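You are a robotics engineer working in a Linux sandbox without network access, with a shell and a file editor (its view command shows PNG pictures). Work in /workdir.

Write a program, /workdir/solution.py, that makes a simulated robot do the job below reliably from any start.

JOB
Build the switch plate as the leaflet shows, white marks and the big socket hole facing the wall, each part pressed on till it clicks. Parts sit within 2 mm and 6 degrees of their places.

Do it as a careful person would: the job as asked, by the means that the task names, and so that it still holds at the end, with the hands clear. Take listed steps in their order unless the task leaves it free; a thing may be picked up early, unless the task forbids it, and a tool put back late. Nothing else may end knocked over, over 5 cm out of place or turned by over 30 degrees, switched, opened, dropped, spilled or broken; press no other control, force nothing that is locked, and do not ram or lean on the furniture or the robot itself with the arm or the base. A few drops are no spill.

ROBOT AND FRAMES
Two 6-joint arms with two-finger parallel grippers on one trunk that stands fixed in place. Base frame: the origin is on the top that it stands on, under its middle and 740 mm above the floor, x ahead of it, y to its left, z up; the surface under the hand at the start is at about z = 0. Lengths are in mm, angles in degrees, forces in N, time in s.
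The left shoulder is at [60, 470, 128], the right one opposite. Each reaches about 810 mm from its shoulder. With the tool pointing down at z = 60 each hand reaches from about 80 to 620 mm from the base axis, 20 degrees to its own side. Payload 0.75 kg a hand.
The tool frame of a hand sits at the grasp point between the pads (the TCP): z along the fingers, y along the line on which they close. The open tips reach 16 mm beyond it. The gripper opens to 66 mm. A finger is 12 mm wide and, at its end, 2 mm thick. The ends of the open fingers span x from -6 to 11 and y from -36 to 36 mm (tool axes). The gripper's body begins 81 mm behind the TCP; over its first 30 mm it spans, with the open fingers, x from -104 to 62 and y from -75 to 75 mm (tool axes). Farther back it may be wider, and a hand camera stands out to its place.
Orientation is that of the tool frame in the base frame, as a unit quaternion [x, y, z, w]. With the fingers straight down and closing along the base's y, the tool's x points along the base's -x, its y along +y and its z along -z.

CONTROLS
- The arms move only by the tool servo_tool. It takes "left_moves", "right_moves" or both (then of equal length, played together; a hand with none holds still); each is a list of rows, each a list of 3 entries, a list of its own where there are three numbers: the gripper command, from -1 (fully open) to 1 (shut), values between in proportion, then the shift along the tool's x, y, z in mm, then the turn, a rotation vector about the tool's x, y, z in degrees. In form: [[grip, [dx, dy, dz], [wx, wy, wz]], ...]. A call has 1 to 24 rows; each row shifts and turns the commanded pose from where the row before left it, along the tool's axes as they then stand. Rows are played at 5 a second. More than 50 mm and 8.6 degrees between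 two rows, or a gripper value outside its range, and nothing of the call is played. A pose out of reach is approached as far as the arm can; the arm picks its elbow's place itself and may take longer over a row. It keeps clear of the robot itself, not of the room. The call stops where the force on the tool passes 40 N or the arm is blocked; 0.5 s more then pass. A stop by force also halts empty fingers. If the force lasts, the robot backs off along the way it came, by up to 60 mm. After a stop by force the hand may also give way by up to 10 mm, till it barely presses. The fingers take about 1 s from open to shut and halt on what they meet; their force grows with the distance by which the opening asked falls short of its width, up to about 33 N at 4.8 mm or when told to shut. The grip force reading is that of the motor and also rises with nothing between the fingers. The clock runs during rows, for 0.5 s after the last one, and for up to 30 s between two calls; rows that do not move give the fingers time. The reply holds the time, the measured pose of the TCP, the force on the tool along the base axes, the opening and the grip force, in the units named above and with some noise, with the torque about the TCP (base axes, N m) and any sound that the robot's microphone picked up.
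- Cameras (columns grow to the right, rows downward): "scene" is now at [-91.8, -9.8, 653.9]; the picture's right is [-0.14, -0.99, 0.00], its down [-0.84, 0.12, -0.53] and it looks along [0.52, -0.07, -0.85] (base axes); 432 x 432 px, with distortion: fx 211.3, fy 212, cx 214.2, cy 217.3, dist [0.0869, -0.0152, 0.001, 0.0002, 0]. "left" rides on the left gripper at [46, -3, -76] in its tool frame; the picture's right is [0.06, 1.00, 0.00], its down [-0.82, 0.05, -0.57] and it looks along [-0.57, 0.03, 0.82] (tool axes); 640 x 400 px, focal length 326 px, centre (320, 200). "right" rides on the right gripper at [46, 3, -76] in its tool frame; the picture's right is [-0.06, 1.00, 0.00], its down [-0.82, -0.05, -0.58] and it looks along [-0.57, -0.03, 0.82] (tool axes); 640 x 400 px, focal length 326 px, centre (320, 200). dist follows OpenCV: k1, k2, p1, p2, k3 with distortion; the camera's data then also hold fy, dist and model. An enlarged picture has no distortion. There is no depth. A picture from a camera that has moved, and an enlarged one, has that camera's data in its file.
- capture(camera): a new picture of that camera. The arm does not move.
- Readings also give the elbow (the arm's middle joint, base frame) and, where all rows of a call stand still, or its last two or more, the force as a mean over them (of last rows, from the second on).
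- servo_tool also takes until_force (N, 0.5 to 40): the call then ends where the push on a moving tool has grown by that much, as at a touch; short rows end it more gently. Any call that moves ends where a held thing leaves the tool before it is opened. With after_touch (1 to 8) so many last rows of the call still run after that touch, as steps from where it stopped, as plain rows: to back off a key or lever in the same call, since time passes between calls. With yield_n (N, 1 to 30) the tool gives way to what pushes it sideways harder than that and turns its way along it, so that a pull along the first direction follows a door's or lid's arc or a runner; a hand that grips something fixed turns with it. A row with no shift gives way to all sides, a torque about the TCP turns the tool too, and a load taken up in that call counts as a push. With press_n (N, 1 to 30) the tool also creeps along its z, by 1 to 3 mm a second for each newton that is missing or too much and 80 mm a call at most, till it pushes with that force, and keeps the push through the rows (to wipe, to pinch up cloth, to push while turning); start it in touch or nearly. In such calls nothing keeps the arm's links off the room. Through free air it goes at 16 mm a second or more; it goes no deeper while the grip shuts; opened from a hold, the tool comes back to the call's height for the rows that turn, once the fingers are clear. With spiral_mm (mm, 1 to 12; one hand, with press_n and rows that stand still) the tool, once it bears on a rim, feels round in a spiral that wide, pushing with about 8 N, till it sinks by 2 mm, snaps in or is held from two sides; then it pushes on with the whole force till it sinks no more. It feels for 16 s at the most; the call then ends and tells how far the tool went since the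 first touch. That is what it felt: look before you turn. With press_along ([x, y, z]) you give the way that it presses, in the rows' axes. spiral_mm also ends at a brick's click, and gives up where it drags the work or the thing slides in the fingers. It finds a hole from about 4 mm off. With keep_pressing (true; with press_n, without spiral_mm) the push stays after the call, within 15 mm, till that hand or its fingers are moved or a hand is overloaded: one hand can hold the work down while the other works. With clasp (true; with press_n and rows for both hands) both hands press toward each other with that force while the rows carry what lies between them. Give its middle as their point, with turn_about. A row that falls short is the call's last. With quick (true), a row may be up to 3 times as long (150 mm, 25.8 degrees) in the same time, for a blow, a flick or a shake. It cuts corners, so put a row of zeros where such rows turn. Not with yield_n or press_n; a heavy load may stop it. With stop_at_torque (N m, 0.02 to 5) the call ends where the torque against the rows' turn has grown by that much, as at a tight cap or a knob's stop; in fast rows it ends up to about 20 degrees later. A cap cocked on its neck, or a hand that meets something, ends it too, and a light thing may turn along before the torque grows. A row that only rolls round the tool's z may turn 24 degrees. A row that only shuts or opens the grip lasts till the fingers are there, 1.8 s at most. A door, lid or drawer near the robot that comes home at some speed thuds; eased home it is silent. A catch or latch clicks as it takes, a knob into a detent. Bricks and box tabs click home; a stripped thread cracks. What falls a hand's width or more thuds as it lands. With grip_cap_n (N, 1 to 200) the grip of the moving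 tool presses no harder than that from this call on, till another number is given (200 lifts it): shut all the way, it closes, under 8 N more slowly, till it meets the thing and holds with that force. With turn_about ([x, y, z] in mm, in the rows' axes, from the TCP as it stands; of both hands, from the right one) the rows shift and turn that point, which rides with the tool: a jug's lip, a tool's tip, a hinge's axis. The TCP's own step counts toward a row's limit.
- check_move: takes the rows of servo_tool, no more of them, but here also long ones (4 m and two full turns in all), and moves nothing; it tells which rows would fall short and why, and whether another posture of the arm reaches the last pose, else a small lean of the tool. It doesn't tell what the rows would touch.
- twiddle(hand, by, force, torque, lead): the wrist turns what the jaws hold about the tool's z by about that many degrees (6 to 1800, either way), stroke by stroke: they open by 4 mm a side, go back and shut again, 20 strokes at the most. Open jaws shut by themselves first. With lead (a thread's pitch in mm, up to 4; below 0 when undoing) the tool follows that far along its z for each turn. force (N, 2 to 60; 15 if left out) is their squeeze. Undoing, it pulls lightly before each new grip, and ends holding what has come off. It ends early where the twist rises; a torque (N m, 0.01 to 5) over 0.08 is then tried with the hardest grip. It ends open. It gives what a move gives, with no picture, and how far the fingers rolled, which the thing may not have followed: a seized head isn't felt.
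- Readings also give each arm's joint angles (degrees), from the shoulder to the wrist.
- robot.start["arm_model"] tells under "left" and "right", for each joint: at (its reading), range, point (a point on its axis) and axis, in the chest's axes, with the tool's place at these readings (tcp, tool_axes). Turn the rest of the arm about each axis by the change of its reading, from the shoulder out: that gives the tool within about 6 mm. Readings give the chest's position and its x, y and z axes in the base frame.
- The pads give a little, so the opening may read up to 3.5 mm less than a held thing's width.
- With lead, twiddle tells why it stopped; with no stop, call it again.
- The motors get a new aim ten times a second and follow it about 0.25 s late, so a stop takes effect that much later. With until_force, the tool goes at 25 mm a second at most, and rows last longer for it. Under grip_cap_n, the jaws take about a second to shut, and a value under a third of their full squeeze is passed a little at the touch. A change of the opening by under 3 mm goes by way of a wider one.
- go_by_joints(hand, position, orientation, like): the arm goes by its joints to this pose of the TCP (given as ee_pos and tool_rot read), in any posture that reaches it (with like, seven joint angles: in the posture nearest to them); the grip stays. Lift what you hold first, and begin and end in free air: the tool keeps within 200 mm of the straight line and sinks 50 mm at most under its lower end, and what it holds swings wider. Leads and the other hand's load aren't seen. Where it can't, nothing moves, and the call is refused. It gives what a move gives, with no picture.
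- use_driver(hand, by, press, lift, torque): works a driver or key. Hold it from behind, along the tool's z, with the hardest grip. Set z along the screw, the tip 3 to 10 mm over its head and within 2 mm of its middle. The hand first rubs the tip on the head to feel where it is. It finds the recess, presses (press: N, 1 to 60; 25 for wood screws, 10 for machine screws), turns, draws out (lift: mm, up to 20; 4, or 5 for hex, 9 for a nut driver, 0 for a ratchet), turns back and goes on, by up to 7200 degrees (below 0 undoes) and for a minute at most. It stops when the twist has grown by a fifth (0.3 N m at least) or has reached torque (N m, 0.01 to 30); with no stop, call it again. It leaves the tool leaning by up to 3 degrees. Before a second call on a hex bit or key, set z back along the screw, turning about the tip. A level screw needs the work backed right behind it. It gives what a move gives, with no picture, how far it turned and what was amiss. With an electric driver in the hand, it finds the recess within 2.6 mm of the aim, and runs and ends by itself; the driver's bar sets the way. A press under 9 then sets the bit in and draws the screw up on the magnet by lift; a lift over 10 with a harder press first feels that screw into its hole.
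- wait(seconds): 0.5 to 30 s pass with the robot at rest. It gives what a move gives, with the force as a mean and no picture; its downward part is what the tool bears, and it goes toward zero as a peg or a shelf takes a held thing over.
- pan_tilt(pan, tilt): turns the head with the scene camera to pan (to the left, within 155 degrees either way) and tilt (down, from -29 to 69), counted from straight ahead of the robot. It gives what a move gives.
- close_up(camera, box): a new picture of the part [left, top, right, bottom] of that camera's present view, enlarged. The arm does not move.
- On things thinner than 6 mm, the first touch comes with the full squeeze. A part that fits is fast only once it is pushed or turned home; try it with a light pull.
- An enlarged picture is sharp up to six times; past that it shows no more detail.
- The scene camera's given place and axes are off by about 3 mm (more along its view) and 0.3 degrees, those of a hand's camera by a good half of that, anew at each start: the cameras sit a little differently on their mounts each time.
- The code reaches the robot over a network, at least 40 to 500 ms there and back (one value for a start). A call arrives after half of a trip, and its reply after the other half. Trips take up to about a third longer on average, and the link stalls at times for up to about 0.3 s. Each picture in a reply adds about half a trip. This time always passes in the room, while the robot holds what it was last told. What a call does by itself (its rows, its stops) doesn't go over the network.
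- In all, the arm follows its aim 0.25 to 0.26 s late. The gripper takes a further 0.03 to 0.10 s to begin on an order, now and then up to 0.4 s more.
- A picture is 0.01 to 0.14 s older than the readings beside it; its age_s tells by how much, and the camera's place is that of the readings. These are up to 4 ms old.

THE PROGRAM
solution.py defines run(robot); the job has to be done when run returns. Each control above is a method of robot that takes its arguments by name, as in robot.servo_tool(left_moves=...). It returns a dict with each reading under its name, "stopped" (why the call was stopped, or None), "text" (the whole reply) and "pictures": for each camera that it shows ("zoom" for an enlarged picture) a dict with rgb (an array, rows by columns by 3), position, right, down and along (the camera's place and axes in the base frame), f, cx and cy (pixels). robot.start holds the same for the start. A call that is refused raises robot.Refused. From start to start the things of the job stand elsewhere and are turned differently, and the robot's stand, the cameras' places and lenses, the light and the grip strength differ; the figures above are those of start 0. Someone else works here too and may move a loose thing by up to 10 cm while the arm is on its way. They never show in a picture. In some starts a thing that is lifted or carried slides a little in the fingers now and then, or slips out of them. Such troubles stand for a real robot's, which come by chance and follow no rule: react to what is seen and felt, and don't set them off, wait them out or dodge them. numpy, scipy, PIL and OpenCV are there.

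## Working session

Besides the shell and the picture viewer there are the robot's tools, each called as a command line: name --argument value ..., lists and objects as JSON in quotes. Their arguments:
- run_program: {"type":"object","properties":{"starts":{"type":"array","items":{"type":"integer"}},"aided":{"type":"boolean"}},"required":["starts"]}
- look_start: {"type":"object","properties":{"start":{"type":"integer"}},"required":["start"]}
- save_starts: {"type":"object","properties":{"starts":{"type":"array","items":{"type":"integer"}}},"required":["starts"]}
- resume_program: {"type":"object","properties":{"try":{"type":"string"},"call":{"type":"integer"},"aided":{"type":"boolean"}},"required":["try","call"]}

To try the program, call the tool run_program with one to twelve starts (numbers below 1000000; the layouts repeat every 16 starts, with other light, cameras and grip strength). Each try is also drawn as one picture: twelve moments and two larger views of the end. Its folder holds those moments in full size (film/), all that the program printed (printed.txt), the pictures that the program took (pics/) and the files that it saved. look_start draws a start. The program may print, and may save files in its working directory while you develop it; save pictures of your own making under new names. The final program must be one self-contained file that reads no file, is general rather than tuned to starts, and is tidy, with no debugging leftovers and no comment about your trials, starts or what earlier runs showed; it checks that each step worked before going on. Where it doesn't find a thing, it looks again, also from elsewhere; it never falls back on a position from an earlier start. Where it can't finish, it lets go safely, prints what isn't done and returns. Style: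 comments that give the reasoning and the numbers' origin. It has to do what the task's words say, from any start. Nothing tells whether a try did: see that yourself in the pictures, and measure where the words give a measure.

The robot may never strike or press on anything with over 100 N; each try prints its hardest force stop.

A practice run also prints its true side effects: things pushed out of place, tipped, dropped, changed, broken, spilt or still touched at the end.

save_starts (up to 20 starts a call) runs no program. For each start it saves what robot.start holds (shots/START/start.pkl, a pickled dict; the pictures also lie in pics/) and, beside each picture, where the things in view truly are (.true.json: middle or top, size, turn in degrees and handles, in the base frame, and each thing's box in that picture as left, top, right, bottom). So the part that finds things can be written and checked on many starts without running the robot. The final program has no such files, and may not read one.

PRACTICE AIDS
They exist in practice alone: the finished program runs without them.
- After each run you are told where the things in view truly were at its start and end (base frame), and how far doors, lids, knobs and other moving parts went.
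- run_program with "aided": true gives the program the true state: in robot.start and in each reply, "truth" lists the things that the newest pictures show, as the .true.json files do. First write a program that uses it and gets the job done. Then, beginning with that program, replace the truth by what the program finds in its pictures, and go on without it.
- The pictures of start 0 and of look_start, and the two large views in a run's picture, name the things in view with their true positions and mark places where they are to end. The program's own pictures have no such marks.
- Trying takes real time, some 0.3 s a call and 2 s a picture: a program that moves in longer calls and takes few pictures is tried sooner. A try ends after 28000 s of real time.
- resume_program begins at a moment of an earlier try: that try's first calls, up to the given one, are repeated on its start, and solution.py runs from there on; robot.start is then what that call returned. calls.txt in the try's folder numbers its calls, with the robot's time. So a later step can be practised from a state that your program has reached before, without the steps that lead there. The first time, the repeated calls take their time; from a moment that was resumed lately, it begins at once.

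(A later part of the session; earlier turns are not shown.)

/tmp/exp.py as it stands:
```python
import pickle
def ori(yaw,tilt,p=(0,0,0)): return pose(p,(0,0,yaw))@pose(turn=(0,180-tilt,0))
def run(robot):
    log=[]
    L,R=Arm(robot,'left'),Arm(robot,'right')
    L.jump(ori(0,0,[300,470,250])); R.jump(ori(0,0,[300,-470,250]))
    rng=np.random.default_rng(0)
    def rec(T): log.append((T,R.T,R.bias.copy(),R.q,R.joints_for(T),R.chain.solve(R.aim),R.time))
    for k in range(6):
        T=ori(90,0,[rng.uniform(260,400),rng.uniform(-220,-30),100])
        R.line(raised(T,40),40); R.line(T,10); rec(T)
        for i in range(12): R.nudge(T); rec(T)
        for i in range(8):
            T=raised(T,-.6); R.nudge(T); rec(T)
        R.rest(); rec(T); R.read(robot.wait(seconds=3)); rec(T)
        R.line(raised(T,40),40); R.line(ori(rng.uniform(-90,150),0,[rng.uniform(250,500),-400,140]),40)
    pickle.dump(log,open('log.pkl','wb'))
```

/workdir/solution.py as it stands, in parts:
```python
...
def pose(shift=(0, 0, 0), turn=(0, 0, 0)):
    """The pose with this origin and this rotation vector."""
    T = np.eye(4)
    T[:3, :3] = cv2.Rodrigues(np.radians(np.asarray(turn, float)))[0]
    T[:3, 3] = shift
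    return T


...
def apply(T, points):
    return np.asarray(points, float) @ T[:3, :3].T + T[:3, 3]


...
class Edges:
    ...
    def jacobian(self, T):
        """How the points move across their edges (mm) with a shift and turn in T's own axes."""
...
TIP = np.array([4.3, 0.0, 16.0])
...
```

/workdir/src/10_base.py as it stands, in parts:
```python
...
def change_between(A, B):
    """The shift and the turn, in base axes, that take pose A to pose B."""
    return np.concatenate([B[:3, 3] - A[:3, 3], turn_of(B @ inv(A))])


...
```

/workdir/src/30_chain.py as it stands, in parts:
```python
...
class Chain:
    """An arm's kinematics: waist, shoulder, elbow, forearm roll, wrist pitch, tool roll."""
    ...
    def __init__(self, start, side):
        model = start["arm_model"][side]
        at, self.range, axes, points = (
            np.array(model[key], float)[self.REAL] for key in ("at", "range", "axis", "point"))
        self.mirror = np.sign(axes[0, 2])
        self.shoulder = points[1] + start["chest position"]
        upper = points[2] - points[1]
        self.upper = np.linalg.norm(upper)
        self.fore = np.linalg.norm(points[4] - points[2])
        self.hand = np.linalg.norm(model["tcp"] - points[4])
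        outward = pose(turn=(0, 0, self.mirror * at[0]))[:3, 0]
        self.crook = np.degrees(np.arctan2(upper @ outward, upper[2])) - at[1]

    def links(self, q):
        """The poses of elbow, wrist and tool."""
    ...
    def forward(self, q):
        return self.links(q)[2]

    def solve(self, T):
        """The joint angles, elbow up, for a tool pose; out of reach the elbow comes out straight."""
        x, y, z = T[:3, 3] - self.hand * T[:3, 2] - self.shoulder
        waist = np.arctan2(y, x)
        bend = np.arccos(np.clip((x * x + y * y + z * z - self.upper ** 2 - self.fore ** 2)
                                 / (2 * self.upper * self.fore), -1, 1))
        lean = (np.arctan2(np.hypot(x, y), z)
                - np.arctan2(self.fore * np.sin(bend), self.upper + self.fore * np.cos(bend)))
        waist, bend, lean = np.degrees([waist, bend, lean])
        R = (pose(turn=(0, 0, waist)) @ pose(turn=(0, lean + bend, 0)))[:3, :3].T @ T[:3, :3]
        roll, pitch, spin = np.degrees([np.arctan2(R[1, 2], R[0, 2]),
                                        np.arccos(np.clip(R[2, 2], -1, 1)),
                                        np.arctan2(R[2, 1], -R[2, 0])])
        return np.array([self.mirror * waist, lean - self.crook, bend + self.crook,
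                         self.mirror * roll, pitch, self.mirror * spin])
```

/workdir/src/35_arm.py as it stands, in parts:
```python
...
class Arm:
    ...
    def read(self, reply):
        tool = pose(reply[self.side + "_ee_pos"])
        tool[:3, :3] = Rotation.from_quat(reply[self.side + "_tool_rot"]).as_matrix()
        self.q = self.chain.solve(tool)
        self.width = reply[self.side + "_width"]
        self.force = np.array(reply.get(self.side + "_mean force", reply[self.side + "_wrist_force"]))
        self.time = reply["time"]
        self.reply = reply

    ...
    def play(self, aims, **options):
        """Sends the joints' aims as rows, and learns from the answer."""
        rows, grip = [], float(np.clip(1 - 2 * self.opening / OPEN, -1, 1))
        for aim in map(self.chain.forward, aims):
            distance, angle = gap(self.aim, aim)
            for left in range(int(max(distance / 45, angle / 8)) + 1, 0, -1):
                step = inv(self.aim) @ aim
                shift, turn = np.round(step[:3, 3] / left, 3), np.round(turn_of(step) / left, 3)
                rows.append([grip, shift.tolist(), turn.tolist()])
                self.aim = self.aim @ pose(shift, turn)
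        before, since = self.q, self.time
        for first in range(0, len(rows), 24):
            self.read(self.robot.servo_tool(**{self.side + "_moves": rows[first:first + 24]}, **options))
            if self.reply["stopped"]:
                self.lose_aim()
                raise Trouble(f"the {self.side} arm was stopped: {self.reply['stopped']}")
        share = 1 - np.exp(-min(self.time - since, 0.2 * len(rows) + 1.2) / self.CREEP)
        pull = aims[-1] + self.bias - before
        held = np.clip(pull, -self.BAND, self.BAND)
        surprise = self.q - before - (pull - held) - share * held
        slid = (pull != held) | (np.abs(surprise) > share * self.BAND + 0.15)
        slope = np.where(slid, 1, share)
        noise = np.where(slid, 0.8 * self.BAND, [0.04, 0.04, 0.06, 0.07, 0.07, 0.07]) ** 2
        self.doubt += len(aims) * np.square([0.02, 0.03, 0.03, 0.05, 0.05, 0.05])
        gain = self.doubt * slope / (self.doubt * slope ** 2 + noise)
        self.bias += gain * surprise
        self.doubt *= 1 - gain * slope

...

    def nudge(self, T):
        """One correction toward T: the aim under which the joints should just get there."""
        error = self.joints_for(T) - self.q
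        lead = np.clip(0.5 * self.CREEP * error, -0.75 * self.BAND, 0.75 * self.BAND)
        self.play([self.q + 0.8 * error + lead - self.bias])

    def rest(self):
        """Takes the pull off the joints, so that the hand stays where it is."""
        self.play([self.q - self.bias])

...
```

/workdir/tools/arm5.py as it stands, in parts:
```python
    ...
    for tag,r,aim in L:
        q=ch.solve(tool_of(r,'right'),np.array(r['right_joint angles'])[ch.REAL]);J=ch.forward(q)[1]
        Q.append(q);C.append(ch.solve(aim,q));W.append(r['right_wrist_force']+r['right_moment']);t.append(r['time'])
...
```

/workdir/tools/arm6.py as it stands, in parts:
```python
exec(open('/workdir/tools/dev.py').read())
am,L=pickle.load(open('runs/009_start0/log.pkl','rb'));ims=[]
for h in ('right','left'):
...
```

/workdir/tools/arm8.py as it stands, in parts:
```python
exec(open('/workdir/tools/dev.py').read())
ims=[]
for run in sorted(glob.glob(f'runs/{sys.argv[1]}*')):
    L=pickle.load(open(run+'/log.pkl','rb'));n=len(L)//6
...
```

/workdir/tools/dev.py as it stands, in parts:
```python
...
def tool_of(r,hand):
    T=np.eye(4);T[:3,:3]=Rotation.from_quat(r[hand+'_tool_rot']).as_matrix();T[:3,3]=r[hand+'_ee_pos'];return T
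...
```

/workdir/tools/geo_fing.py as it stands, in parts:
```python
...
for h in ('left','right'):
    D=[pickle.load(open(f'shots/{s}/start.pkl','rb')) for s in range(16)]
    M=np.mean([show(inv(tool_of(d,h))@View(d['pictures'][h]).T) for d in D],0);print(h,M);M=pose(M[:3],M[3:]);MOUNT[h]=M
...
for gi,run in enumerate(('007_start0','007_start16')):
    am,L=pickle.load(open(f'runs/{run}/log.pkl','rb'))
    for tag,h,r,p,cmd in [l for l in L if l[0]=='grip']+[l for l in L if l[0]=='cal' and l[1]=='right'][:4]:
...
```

View /workdir/out/a.png

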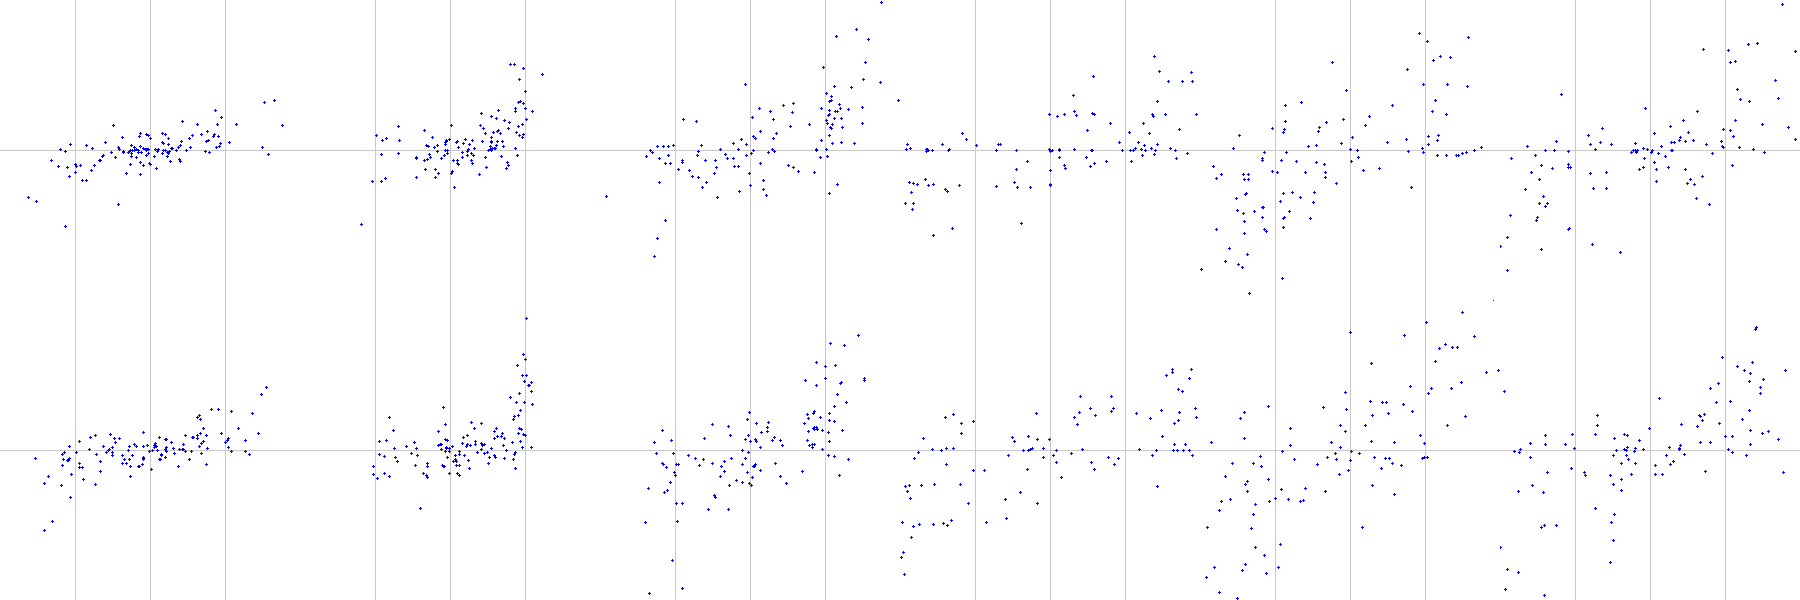

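```bash
cd /workdir && cat > tools/arm9.py <<'E'
exec(open('/workdir/tools/dev.py').read())
for run in ('008_start0','008_start5'):
    am,L=pickle.load(open(f'runs/{run}/log.pkl','rb'));ch=Chain({'arm_model':am,'chest position':[0,0,128]},'right');n=len(L)//4
    print(ch.upper,ch.fore,ch.hand,ch.crook,np.mean([l[1]['chest position'] for l in L],0))
    E=np.array([change_between(ch.forward(np.array(r['right_joint angles'])[ch.REAL]),tool_of(r,'right')) for _,r,_ in L]).reshape(4,n,6)
    print(E.mean(1));print(E.std(1).mean(0))
am,L=pickle.load(open(f'runs/009_start0/log.pkl','rb'))
print(np.std([l[1]['left_joint angles'] for l in L[100:]],0))
for s in range(4):
    d=pickle.load(open(f'shots/{s}/start.pkl','rb'))
    for h in ('left','right'):
        ch=Chain(d,h);print(np.array([ch.upper,ch.fore,ch.hand,ch.crook]),end='')
    print()
E
python3 tools/arm9.py
```

```text
305.8573687194736 299.9783325508694 199.72022932091784 11.224210774600984 [  0.    0.  128.1]
[[ 0.02  0.11  0.06  0.04 -0.01 -0.06]
 [ 0.02  0.14 -0.    0.05 -0.03 -0.02]
 [ 0.06 -0.01 -0.01  0.   -0.03 -0.03]
 [-0.04  0.13  0.    0.05 -0.01 -0.04]]
[0.23 0.22 0.28 0.06 0.06 0.06]
305.8952271611965 300.02374905997027 199.72228218203395 11.217743787318636 [ -0.2  -0.1 127.9]
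[[-0.06  0.13 -0.09  0.05  0.01 -0.03]
 [ 0.1   0.08 -0.07  0.04 -0.02 -0.05]
 [ 0.14  0.02 -0.01  0.02 -0.06 -0.04]
 [-0.11  0.09 -0.02  0.05  0.   -0.02]]
[0.26 0.21 0.26 0.06 0.06 0.07]
[0.   0.05 0.   0.   0.   0.   0.  ]
[305.86 299.97 199.72  11.24][305.86 299.98 199.72  11.22]
[305.86 300.05 199.71  11.22][305.85 299.99 199.72  11.22]
[305.91 300.08 199.82  11.21][305.82 300.06 199.71  11.22]
[305.89 299.98 199.82  11.23][305.88 299.91 199.71  11.24]
```

```bash
cd /workdir && python3 - <<'E'
s=open('src/30_chain.py').read()
s=s.replace('''    def solve(self, T):''','''    def jacobian(self, q, point=(0, 0, 0)):
        """Shift of a point of the tool, and the tool's turn, per degree of each joint."""
        elbow, wrist, tool = self.links(q)
        axes = np.array([(0, 0, self.mirror), elbow[:3, 1], elbow[:3, 1], self.mirror * elbow[:3, 2],
                         wrist[:3, 1], self.mirror * wrist[:3, 2]])
        through = np.array([self.shoulder] * 2 + [elbow[:3, 3]] + [wrist[:3, 3]] * 3)
        return np.hstack([np.radians(np.cross(axes, apply(tool, point) - through)), axes]).T

    def solve(self, T):''')
open('src/30_chain.py','w').write(s)
s=open('src/35_arm.py').read()
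a=s.index('        tool = pose(reply[');b=s.index('        self.width = reply')
s=s[:a]+'''        # Joint angles come rounded to 0.1 degrees, which is 0.8 mm at the hand; the position
        # reading is finer, so the angles are moved the least that makes them agree with it.
        q = np.array(reply[self.side + "_joint angles"], float)[Chain.REAL]
        miss = reply[self.side + "_ee_pos"] - self.chain.forward(q)[:3, 3]
        self.q = q + np.linalg.pinv(self.chain.jacobian(q)[:3]) @ miss
'''+s[b:]
s=s.replace("[0.04, 0.04, 0.06, 0.07, 0.07, 0.07]","[0.02, 0.025, 0.04, 0.04, 0.04, 0.04]").replace("[0.02, 0.03, 0.03, 0.05, 0.05, 0.05]","[0.015, 0.02, 0.03, 0.03, 0.04, 0.03]")
a=s.index('    def nudge');b=s.index('    def rest')
s=s[:a]+'''    def nudge(self, T, point=TIP):
        """One correction toward T, in which the place of a point of the tool counts most.

        The aim leads each joint so far that it creeps, but doesn't break loose and overshoot.
        """
        here, goal = self.T @ pose(point), T @ pose(point)
        weights = np.array([10, 10, self.wz, self.wr, self.wr, self.wr])
        J = self.chain.jacobian(self.q + self.offsets, point) * weights[:, None]
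        error = np.linalg.solve(J.T @ J + np.diag(self.wq) ** 2, J.T @ (weights * change_between(here, goal)))
        lead = np.clip(self.g * self.CREEP * error, -self.cl * self.BAND, self.cl * self.BAND)
        self.play([self.q + 0.8 * error + lead - self.bias] * self.n)

'''+s[b:]
open('src/35_arm.py','w').write(s)
s=open('/tmp/exp.py').read()
s=s.replace("    for k in range(6):\n","""    for k in range(24):
        R.wz,R.wr,R.wq,R.g,R.cl,R.n=[(4,2,[3,3,3,3,3,1],.5,.7,1),(4,2,[3,3,3,3,3,1],.25,.6,1),(4,1.5,[3,3,6,3,3,1],.25,.6,4),(2,1.5,[3,3,6,3,3,1],.12,.5,8),(4,4,[1,1,1,1,1,1],.3,.6,1),(2,1,[3,3,8,3,3,1],.4,.5,1)][k%6]
""")
open('/tmp/exp.py','w').write(s)
E
cat src/[0-9]*.py /tmp/exp.py > solution.py; cat > tools/arm7.py <<'E'
exec(open('/workdir/tools/dev.py').read())
EE=[]
for run in sorted(glob.glob(f'runs/{sys.argv[1]}*')):
    L=pickle.load(open(run+'/log.pkl','rb'));f=pose((4,0,42))
    EE.append(np.array([change_between(l[0]@f,l[1]@f) for l in L]).reshape(4,6,-1,6))
E=np.concatenate(EE);np.set_printoptions(precision=1)
for k in range(6):
    print(k,'lat',np.sqrt((E[:,k,:,:2]**2).sum(2).mean(0))*10);print('    z',np.sqrt((E[:,k,:,2]**2).mean(0)),'rot',np.sqrt((E[:,k,8:,3:]**2).mean((0,1)))*10)
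E
```

```text
(no output)
```

run_program --starts '[0,5]' --aided true

```text
start 0: the program ran to its end; ended at 1052 s after 636 calls; force stops 0; side effects: none; picture: runs/011_start0/film.png
truly, at the start (base frame, mm): socket module middle [497.0, 118.0, 18.0], turned 152.0 degrees; red switch module middle [548.0, -449.0, 19.0], turned -82.0 degrees; blue switch module middle [174.0, 5.0, 19.0], turned -71.0 degrees; fan regulator module middle [261.0, -369.0, 23.0], turned -115.0 degrees; black switch module middle [345.0, 262.0, 19.0], turned 69.0 degrees; black switch module middle [398.0, -478.0, 19.0], turned 107.0 degrees; fan knob middle [387.0, 46.0, 8.0], turned -125.0 degrees; cover plate middle [511.0, -81.0, 15.0], turned -92.0 degrees; cover rest middle [488.0, -162.0, 8.0], turned -90.0 degrees; switch plate leaflet middle [682.0, -147.0, 133.0], turned -91.0 degrees; parts bin middle [670.0, 350.0, 63.0], turned -90.0 degrees
truly, at the end (base frame, mm): socket module middle [497.0, 118.0, 18.0], turned 152.0 degrees; red switch module middle [548.0, -449.0, 19.0], turned -82.0 degrees; blue switch module middle [174.0, 5.0, 19.0], turned -71.0 degrees; fan regulator module middle [261.0, -369.0, 23.0], turned -115.0 degrees; black switch module middle [345.0, 262.0, 19.0], turned 69.0 degrees; black switch module middle [398.0, -478.0, 19.0], turned 107.0 degrees; fan knob middle [387.0, 46.0, 8.0], turned -125.0 degrees; cover plate middle [511.0, -81.0, 15.0], turned -92.0 degrees; cover rest middle [488.0, -162.0, 8.0], turned -90.0 degrees; insulating tape middle [670.0, -600.0, 10.0], turned -90.0 degrees; switch plate leaflet middle [682.0, -147.0, 133.0], turned -91.0 degrees; parts bin middle [670.0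, 350.0, 63.0], turned -90.0 degrees

start 5: the program ran to its end; ended at 1048 s after 637 calls; force stops 0; side effects: none; picture: runs/011_start5/film.png
truly, at the start (base frame, mm): socket module middle [640.0, 178.0, 18.0], turned 167.0 degrees; red switch module middle [361.0, -275.0, 19.0], turned 118.0 degrees; blue switch module middle [276.0, 107.0, 19.0], turned -81.0 degrees; fan regulator module middle [329.0, -364.0, 23.0], turned -9.0 degrees; black switch module middle [553.0, 65.0, 19.0], turned 119.0 degrees; black switch module middle [400.0, -427.0, 19.0], turned 120.0 degrees; fan knob middle [334.0, 246.0, 8.0], turned 166.0 degrees; cover plate middle [534.0, -112.0, 21.0], turned -93.0 degrees; cover rest middle [534.0, -112.0, 8.0], turned -93.0 degrees; switch plate leaflet middle [699.0, -146.0, 133.0], turned -90.0 degrees
truly, at the end (base frame, mm): socket module middle [640.0, 178.0, 18.0], turned 167.0 degrees; red switch module middle [407.0, -312.0, 19.0], turned 126.0 degrees; blue switch module middle [276.0, 107.0, 19.0], turned -81.0 degrees; fan regulator module middle [329.0, -364.0, 23.0], turned -9.0 degrees; black switch module middle [553.0, 65.0, 19.0], turned 119.0 degrees; black switch module middle [400.0, -427.0, 19.0], turned 120.0 degrees; fan knob middle [334.0, 246.0, 8.0], turned 166.0 degrees; cover plate middle [534.0, -112.0, 21.0], turned -93.0 degrees; cover rest middle [534.0, -112.0, 8.0], turned -93.0 degrees; switch plate leaflet middle [699.0, -146.0, 133.0], turned -90.0 degrees
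```

```bash
cd /workdir && python3 tools/arm7.py 011
```

```text
0 lat [13.3  7.8  6.7  7.9  8.8  7.6  8.1  6.   5.7  4.9  4.9  4.4  4.3  8.1  6.7  8.2 11.8  8.8  3.5  5.3  5.1  8.9  8.4]
    z [1.9 0.9 0.8 1.  0.8 0.3 0.2 0.4 0.4 0.4 0.2 0.2 0.2 0.5 0.8 1.1 1.1 1.1 1.  0.8 0.9 0.8 0.9] rot [1.8 1.7 1.2]
1 lat [15.1 10.8  5.9  8.2  6.9  7.8  6.   6.   5.8  5.   4.4  4.3  5.4  6.7  7.8  7.1  5.   7.   6.4  5.6  7.3 11.1  9.8]
    z [4.6 3.5 3.  2.4 2.1 2.1 1.7 1.5 1.2 0.8 0.7 0.7 0.7 1.  1.3 1.5 1.3 1.3 1.5 1.5 1.6 1.6 1.9] rot [1.7 1.6 1.1]
2 lat [ 9.7  6.9  6.1  4.6  2.7  4.2  3.5  3.2  2.6  3.   2.6  2.4  2.4  6.1  6.5  4.6  7.9  7.7  6.   5.3  6.6 11.4  9.7]
    z [3.9 3.  1.9 1.5 0.8 0.8 0.7 0.5 0.4 0.3 0.3 0.3 0.3 0.4 0.9 1.  0.8 0.6 0.7 1.  1.3 1.3 1.4] rot [2.5 2.1 1.8]
3 lat [11.7  8.4  6.3  4.7  3.6  3.4  4.4  5.1  4.9  2.9  3.   3.6  7.8  7.9  7.1  8.5  7.6  8.2  6.7  7.9  6.7  6.8  6.8]
    z [2.6 1.9 1.3 0.6 0.5 0.4 0.4 0.4 0.3 0.2 0.2 0.4 0.3 0.4 0.9 1.  1.  1.1 1.1 1.1 1.1 1.1 1.1] rot [2.7 2.2 1.7]
4 lat [17.2  9.9 10.2 10.6  9.   9.   8.5  6.4  5.4  6.4  5.3  6.   6.6  5.2 12.4  9.9  7.1  7.  12.1  9.1  7.8  9.3  9.2]
    z [2.6 1.6 1.3 1.1 1.  0.8 0.7 0.7 0.6 0.5 0.4 0.4 0.4 0.7 0.7 1.  1.1 1.1 1.4 1.1 1.1 1.1 1.2] rot [1.6 1.4 1.6]
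5 lat [16.  11.8  8.4  6.9  6.7 11.8 10.   9.4  8.8  7.2  6.3  5.4  4.9  5.3  4.3  5.7  5.1  5.4  6.1  6.3  7.   6.9  6.7]
    z [3.1 2.6 2.1 1.8 1.5 1.3 1.2 1.1 1.  0.8 0.8 0.8 0.7 1.  1.  1.  1.3 1.6 1.8 2.  1.9 1.8 2. ] rot [3.1 2.6 1.6]
```

```bash
cd /workdir && ls -la . src tools runs && cat src/10_base.py src/20_shape.py
```

```text
.:
total 72
drwxr-xr-x  9 agent agent  4096 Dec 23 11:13 .
drwxr-xr-x 22 root  root   4096 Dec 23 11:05 ..
drwxr-xr-x  2 agent agent  4096 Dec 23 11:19 out
drwxr-xr-x  2 agent agent  4096 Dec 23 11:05 pics
drwxr-xr-x 16 agent agent  4096 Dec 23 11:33 runs
drwxr-xr-x 18 agent agent  4096 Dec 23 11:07 shots
-rw-r--r--  1 agent agent 29782 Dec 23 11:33 solution.py
drwxr-xr-x  2 agent agent  4096 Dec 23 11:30 src
drwxr-xr-x  3 agent agent  4096 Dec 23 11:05 start0
drwxr-xr-x  2 agent agent  4096 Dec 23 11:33 tools

runs:
total 64
drwxr-xr-x 16 agent agent 4096 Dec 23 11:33 .
drwxr-xr-x  9 agent agent 4096 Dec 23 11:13 ..
drwxr-xr-x  3 agent agent 4096 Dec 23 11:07 002_start1
drwxr-xr-x  4 agent agent 4096 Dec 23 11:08 003_start0
drwxr-xr-x  4 agent agent 4096 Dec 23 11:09 004_start0
drwxr-xr-x  4 agent agent 4096 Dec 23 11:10 005_start0
drwxr-xr-x  4 agent agent 4096 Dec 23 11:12 006_start0
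drwxr-xr-x  4 agent agent 4096 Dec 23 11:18 007_start0
drwxr-xr-x  4 agent agent 4096 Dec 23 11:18 007_start16
drwxr-xr-x  4 agent agent 4096 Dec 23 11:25 008_start0
drwxr-xr-x  4 agent agent 4096 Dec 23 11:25 008_start5
drwxr-xr-x  4 agent agent 4096 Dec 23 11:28 009_start0
drwxr-xr-x  4 agent agent 4096 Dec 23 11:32 010_start0
drwxr-xr-x  4 agent agent 4096 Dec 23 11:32 010_start5
drwxr-xr-x  4 agent agent 4096 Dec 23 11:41 011_start0
drwxr-xr-x  4 agent agent 4096 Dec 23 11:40 011_start5

src:
total 44
drwxr-xr-x 2 agent agent  4096 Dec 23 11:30 .
drwxr-xr-x 9 agent agent  4096 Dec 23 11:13 ..
-rw-r--r-- 1 agent agent  3740 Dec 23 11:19 10_base.py
-rw-r--r-- 1 agent agent 10797 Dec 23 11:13 20_shape.py
-rw-r--r-- 1 agent agent  4219 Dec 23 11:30 25_things.py
-rw-r--r-- 1 agent agent  3058 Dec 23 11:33 30_chain.py
-rw-r--r-- 1 agent agent  6906 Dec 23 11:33 35_arm.py

tools:
total 68
drwxr-xr-x 2 agent agent 4096 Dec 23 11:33 .
drwxr-xr-x 9 agent agent 4096 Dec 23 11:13 ..
-rw-r--r-- 1 agent agent  849 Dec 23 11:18 arm1.py
-rw-r--r-- 1 agent agent  427 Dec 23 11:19 arm2.py
-rw-r--r-- 1 agent agent 2788 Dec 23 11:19 arm3.py
-rw-r--r-- 1 agent agent 1432 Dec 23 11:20 arm4.py
-rw-r--r-- 1 agent agent  915 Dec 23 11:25 arm5.py
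-rw-r--r-- 1 agent agent  461 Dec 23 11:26 arm6.py
-rw-r--r-- 1 agent agent  483 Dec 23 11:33 arm7.py
-rw-r--r-- 1 agent agent  964 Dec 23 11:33 arm8.py
-rw-r--r-- 1 agent agent  802 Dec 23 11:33 arm9.py
-rw-r--r-- 1 agent agent 3733 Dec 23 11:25 dev.py
-rw-r--r-- 1 agent agent 2584 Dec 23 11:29 geo_fing.py
-rw-r--r-- 1 agent agent 1892 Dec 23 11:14 geo_frame.py
-rw-r--r-- 1 agent agent 4660 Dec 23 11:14 geo_parts.py
-rw-r--r-- 1 agent agent  914 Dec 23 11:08 overview.py
import itertools

import cv2
import numpy as np
from scipy.spatial.transform import Rotation

# Lengths are in mm and angles in degrees. A pose is a 4 x 4 matrix.


# ---------------------------------------------------------------- geometry

def unit(v):
    v = np.asarray(v, float)
    return v / np.maximum(np.linalg.norm(v, axis=-1, keepdims=True), 1e-12)


def pose(shift=(0, 0, 0), turn=(0, 0, 0)):
    """The pose with this origin and this rotation vector."""
    T = np.eye(4)
    T[:3, :3] = cv2.Rodrigues(np.radians(np.asarray(turn, float)))[0]
    T[:3, 3] = shift
    return T


def flat_pose(x, y, z, yaw):
    return pose((x, y, z), (0, 0, yaw))


def inv(T):
    out = np.eye(4)
    out[:3, :3] = T[:3, :3].T
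    out[:3, 3] = -T[:3, :3].T @ T[:3, 3]
    return out


def apply(T, points):
    return np.asarray(points, float) @ T[:3, :3].T + T[:3, 3]


def turn_of(T):
    return Rotation.from_matrix(T[:3, :3]).as_rotvec(degrees=True)


def yaw_of(T):
    return np.degrees(np.arctan2(T[1, 0] - T[0, 1], T[0, 0] + T[1, 1]))


def tilt_of(T):
    return np.degrees(np.arccos(np.clip(T[2, 2], -1, 1)))


def gap(A, B):
    """Distance and angle between two poses."""
    return np.linalg.norm(A[:3, 3] - B[:3, 3]), np.linalg.norm(turn_of(inv(A) @ B))


def change_between(A, B):
    """The shift and the turn, in base axes, that take pose A to pose B."""
    return np.concatenate([B[:3, 3] - A[:3, 3], turn_of(B @ inv(A))])


def changed(T, change):
    out = pose(turn=change[3:]) @ T
    out[:3, 3] = T[:3, 3] + change[:3]
    return out


def raised(T, height):
    return pose((0, 0, height)) @ T


def wrap(angle, period=360.0):
    return (angle + period / 2) % period - period / 2


class View:
    """A picture with its pinhole camera; T is the camera's pose (right, down, along)."""

    def __init__(self, picture):
        self.f, self.centre = picture["f"], np.array([picture["cx"], picture["cy"]]) - 0.5
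        self.rgb = np.ascontiguousarray(picture["rgb"][..., :3], dtype=np.uint8)
        if picture.get("dist") is not None:
            K = np.array([[self.f, 0, self.centre[0]], [0, self.f, self.centre[1]], [0, 0, 1]])
            lens = K.copy()
            lens[1, 1] = picture.get("fy", self.f)
            self.rgb = cv2.undistort(self.rgb, lens, np.array(picture["dist"], float), None, K)
        axes = np.column_stack([picture["right"], picture["down"], picture["along"]])
        self.T = np.eye(4)
        self.T[:3, :3] = Rotation.from_matrix(axes).as_matrix()
        self.T[:3, 3] = picture["position"]
        self.size = np.array(self.rgb.shape[1::-1])
        # In the logarithm an edge's strength is a contrast, whatever the lighting.
        self.log = np.log(self.rgb.astype(np.float32) + 25)

    def pixels(self, in_camera):
        depth = np.maximum(in_camera[..., 2:], 1e-3)
        return self.centre + self.f * in_camera[..., :2] / depth

    def project(self, points):
        return self.pixels(apply(inv(self.T), points))

    def rays(self, pixels):
        xy = (np.asarray(pixels, float) - self.centre) / self.f
        return np.concatenate([xy, np.ones_like(xy[..., :1])], -1) @ self.T[:3, :3].T

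    def on_level(self, pixels, z):
        rays = self.rays(pixels)
        return self.T[:3, 3] + rays * (z - self.T[2, 3]) / np.minimum(rays[..., 2:], -1e-3)

    def inside(self, pixels, margin=0):
        return np.all((pixels >= margin) & (pixels <= self.size - 1 - margin), axis=-1)

    def sample(self, image, pixels):
        grid = np.asarray(pixels, np.float32)
        flat = grid.reshape(len(grid), -1, 2)
        out = cv2.remap(image, flat, None, cv2.INTER_LINEAR, borderMode=cv2.BORDER_REPLICATE)
        return out.reshape(grid.shape[:-1] + image.shape[2:])


# ---------------------------------------------------------------- edge models

class Shape:
    """Points along the edges of a rigid thing, and the convex solids that may hide them.

    Each point has the edge's direction, the normals of the two faces that meet there, the way
    'out' across the edge, the radius that the edge is rounded by, a sign (+1: brighter outside,
    -1: darker outside, 0: either) and whether it shows only as an outline.
    """

    def __init__(self, step):
        self.step = step
        self.rows = np.zeros((0, 18))
        self.solids = []

    def edge(self, a, b, n1, n2, out, sign=0, radius=0.0, outline=False, count=None):
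        a, b = np.asarray(a, float), np.asarray(b, float)
        count = count or max(2, int(np.linalg.norm(b - a) / self.step))
        at = a + (b - a) * ((np.arange(count) + 0.75) / (count + 0.5))[:, None]
        rest = np.concatenate([unit(b - a), n1, n2, unit(out), [radius, sign, outline]])
        self.rows = np.vstack([self.rows, np.hstack([at, np.tile(rest, (count, 1))])])

    def block(self, low, high, T=np.eye(4)):
        """A box that only hides things."""
        normals = np.vstack([np.eye(3), -np.eye(3)]) @ T[:3, :3].T
        reach = np.concatenate([high, -np.asarray(low, float)]) + normals @ T[:3, 3]
        self.solids.append(np.column_stack([normals, reach]))

    def box(self, low, high, radius=0.0, sign=0, T=np.eye(4), only=None):
        """A box with rounded edges that shows by its outline."""
        self.block(low, high, T)
        ends = np.array([np.add(low, radius), np.subtract(high, radius)], float)
        for k, (si, sj) in itertools.product(range(3), itertools.product((0, 1), repeat=2)):
            i, j = (k + 1) % 3, (k + 2) % 3
            line = ends.copy()
            line[:, i], line[:, j] = ends[si, i], ends[sj, j]
            n1, n2 = T[:3, i] * (2 * si - 1), T[:3, j] * (2 * sj - 1)
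            if only is None or only(n1 + n2):
                self.edge(*apply(T, line), n1, n2, n1 + n2, sign, radius, True)

    def polygon(self, corners, sign=0, T=np.eye(4), count=None):
        """A flat figure in the xy plane of T, seen from +z; corners run anticlockwise."""
        corners = apply(T, np.column_stack([corners, np.zeros(len(corners))]))
        for a, b in zip(corners, np.roll(corners, -1, axis=0)):
            self.edge(a, b, T[:3, 2], T[:3, 2], np.cross(b - a, T[:3, 2]), sign, count=count)

    def rectangle(self, x0, x1, y0, y1, sign=0, T=np.eye(4), count=None):
        self.polygon([(x0, y0), (x1, y0), (x1, y1), (x0, y1)], sign, T, count)

    def circle(self, x, y, radius, sign=0, T=np.eye(4), sides=12):
        angle = np.arange(sides) * 2 * np.pi / sides
        outer = radius / np.cos(np.pi / sides)
        self.polygon(np.column_stack([x + outer * np.cos(angle), y + outer * np.sin(angle)]),
                     sign, T, 1)

    def turned(self, profile, sign=0, sides=48):
        """A convex solid of revolution about z; profile lists (radius, z) from the foot up."""
        angle = np.arange(sides) * 2 * np.pi / sides
        radial = np.column_stack([np.cos(angle), np.sin(angle), np.zeros(sides)])
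        up = np.array([0.0, 0.0, 1.0])
        bands = list(zip(profile, profile[1:]))
        faces = [unit(radial * (z1 - z0) + up * (r0 - r1)) for (r0, z0), (r1, z1) in bands]
        rings = [np.tile(-up, (sides, 1))] + faces + [np.tile(up, (sides, 1))]
        planes = [[0, 0, -1, -profile[0][1]], [0, 0, 1, profile[-1][1]]]
        for s in range(sides):
            along = 0.1 * np.cross(up, radial[s])
            for (r, z), below, above in zip(profile, rings, rings[1:]):
                at = radial[s] * r + up * z
                self.edge(at - along, at + along, below[s], above[s], below[s] + above[s],
                          sign, outline=True, count=1)
            between = unit(radial[s] + radial[s - 1])
            for ((r0, z0), (r1, z1)), face in zip(bands, faces):
                planes.append([*face[s], face[s] @ (radial[s] * r0 + up * z0)])
                if z1 - z0 > 4:
                    self.edge(between * r0 + up * z0, between * r1 + up * z1, face[s],
                              face[s - 1], between, sign, outline=True)
        self.solids.append(np.array(planes, float))

    def solids_at(self, T, margin=0.0):
        out = []
        for planes in self.solids:
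            normals = planes[:, :3] @ T[:3, :3].T
            out.append(np.column_stack([normals, planes[:, 3] + normals @ T[:3, 3] + margin]))
        return out


def hidden(eye, points, solids):
    """Which points lie behind one of the convex solids (rows: normal, offset), seen from eye."""
    out = np.zeros(len(points), bool)
    for planes in solids:
        rate = (points - eye) @ planes[:, :3].T
        rate = np.where(np.abs(rate) < 1e-9, 1e-9, rate)
        reach = (planes[:, 3] - planes[:, :3] @ eye) / rate
        enter = np.where(rate < 0, reach, 0).max(axis=1)
        leave = np.where(rate > 0, reach, 1).min(axis=1)
        out |= enter < np.minimum(leave, 1)
    return out


class Edges:
    """The edge points of a shape at pose T that a view shows."""

    def __init__(self, view, shape, T, blockers=()):
        rows = shape.rows
        eye = apply(inv(T), view.T[:3, 3])
        sight = unit(eye - rows[:, :3])
        faces = [np.sum(sight * rows[:, k:k + 3], axis=1) for k in (6, 9)]
        shown = np.where(rows[:, 17] > 0, faces[0] * faces[1] < 0, np.maximum(*faces) > 0.15)
        rows, sight = rows[shown], sight[shown]
        across = unit(np.cross(rows[:, 3:6], sight))
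        across *= np.sign(np.sum(across * rows[:, 12:15], axis=1))[:, None]
        points = rows[:, :3] + across * rows[:, 15:16]
        world = apply(T, points)
        keep = view.inside(view.project(world), 3) & (apply(inv(view.T), world)[:, 2] > 20)
        keep[keep] = ~hidden(eye, points[keep] + across[keep] * (0.45 * rows[keep, 15:16]),
                             shape.solids_at(np.eye(4), -0.08))
        keep[keep] = ~hidden(view.T[:3, 3], world[keep], blockers)
        self.view, self.points, self.sign = view, points[keep], rows[keep, 16]
        self.pixels = view.project(world[keep])
        self.scale = view.f / apply(inv(view.T), world[keep])[:, 2]  # pixels per mm
        self.tangent = unit(view.project(apply(T, self.points + 0.1 * rows[keep, 3:6])) - self.pixels)
        outward = view.project(apply(T, self.points + 0.1 * across[keep])) - self.pixels
        self.normal = self.tangent[:, ::-1] * [1, -1]
        self.normal *= np.sign(np.sum(self.normal * outward, axis=1))[:, None]

    def search(self, reach):
        """Finds for each point the three strongest steps in brightness within reach mm."""
        span = np.maximum(reach * self.scale, 3.0)
        half = int(np.clip(np.ceil(np.median(span) / 0.7), 5, 30))
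        offsets = np.arange(-half - 2, half + 3) * (span / half)[:, None]
        sideways = np.linspace(-1, 1, 5) * np.clip(0.8 * self.scale, 1.5, 6)[:, None]
        grid = (self.pixels[:, None, None] + offsets[:, :, None, None] * self.normal[:, None, None]
                + sideways[:, None, :, None] * self.tangent[:, None, None])
        profile = self.view.sample(self.view.log, grid).mean(axis=2)
        slope = profile[:, 2:] - profile[:, :-2]
        slope = cv2.GaussianBlur(slope, (5, 1), 0.8)
        strength = np.sqrt(np.mean(slope ** 2, axis=2))
        strength[slope.mean(axis=2) * self.sign[:, None] < 0] = 0
        left, mid, right = strength[:, :-2], strength[:, 1:-1], strength[:, 2:]
        peaks = np.where((mid > left) & (mid >= right) & (mid > 0.035), mid, 0)
        fine = 0.5 * (left - right) / np.minimum(left - 2 * mid + right, -1e-6)
        where = offsets[:, 2:-2] + np.clip(fine, -0.5, 0.5) * (span / half)[:, None]
        best = np.argsort(-peaks, axis=1)[:, :3]
        self.found = np.take_along_axis(where, best, 1)
        self.strength = np.take_along_axis(peaks, best, 1)

    def misfit(self, T, tolerance):
        """Each point's distance in mm to its likeliest step, and the weight it deserves."""
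        moved = np.sum((self.view.project(apply(T, self.points)) - self.pixels) * self.normal, 1)
        off = (self.found - moved[:, None]) / self.scale[:, None]
        width = np.maximum(tolerance, 0.6 / self.scale)[:, None]
        weight = np.minimum(self.strength / 0.12, 1) / (1 + (off / width) ** 2) ** 2
        weight *= np.sqrt(self.strength / np.maximum(self.strength[:, :1], 1e-6))
        pick = np.arange(len(off)), weight.argmax(axis=1)
        return off[pick], weight[pick]

    def jacobian(self, T):
        """How the points move across their edges (mm) with a shift and turn in T's own axes."""
        M = inv(self.view.T) @ T
        at = apply(M, self.points)
        push = np.column_stack([self.normal, -np.sum(self.normal * at[:, :2], 1) / at[:, 2]])
        push = push @ M[:3, :3]
        return np.hstack([push, np.radians(np.cross(self.points, push))])


class Fit:
    """The pose at which a shape's edges lie on the edges in one or more views.

    spread says how far the guess may be off along and about its own axes; reaches are the
    search distances of the rounds. share is the part of the visible edge points that matched.
    """

    def __init__(self, views, shape, guess, spread, reaches, blockers=(), start=None):
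        T = guess if start is None else start
        stiff = np.diag(1.0 / np.square(spread))
        self.T, self.share, self.count, self.info = T, 0.0, 0, stiff
        for reach in reaches:
            sets = [e for e in (Edges(v, shape, T, blockers) for v in views) if len(e.points) > 3]
            if not sets:
                return
            for edges in sets:
                edges.search(reach)
            for tolerance in reach * np.array([0.8, 0.5, 0.35, 0.25, 0.2]):
                off, weight = map(np.concatenate, zip(*(e.misfit(T, tolerance) for e in sets)))
                J = np.vstack([e.jacobian(T) for e in sets])
                # Neighbouring points share their errors, so each counts for less than its pixel.
                noise = np.concatenate([0.15 + 0.6 / e.scale for e in sets]) + 0.5 * tolerance
                JW = J.T * (weight / noise ** 2)
                drift = inv(guess) @ T
                self.info = JW @ J + stiff
                step = np.linalg.solve(
                    self.info, JW @ off - stiff @ np.concatenate([drift[:3, 3], turn_of(drift)]))
                T = T @ pose(step[:3], step[3:])
        off, weight = map(np.concatenate, zip(*(e.misfit(T, 0.3) for e in sets)))
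        near = np.concatenate([np.maximum(0.35, 1.0 / e.scale) for e in sets])
        matched = (np.abs(off) < near) & (weight > 0)
        self.T, self.share, self.count = T, matched.mean(), int(matched.sum())
```

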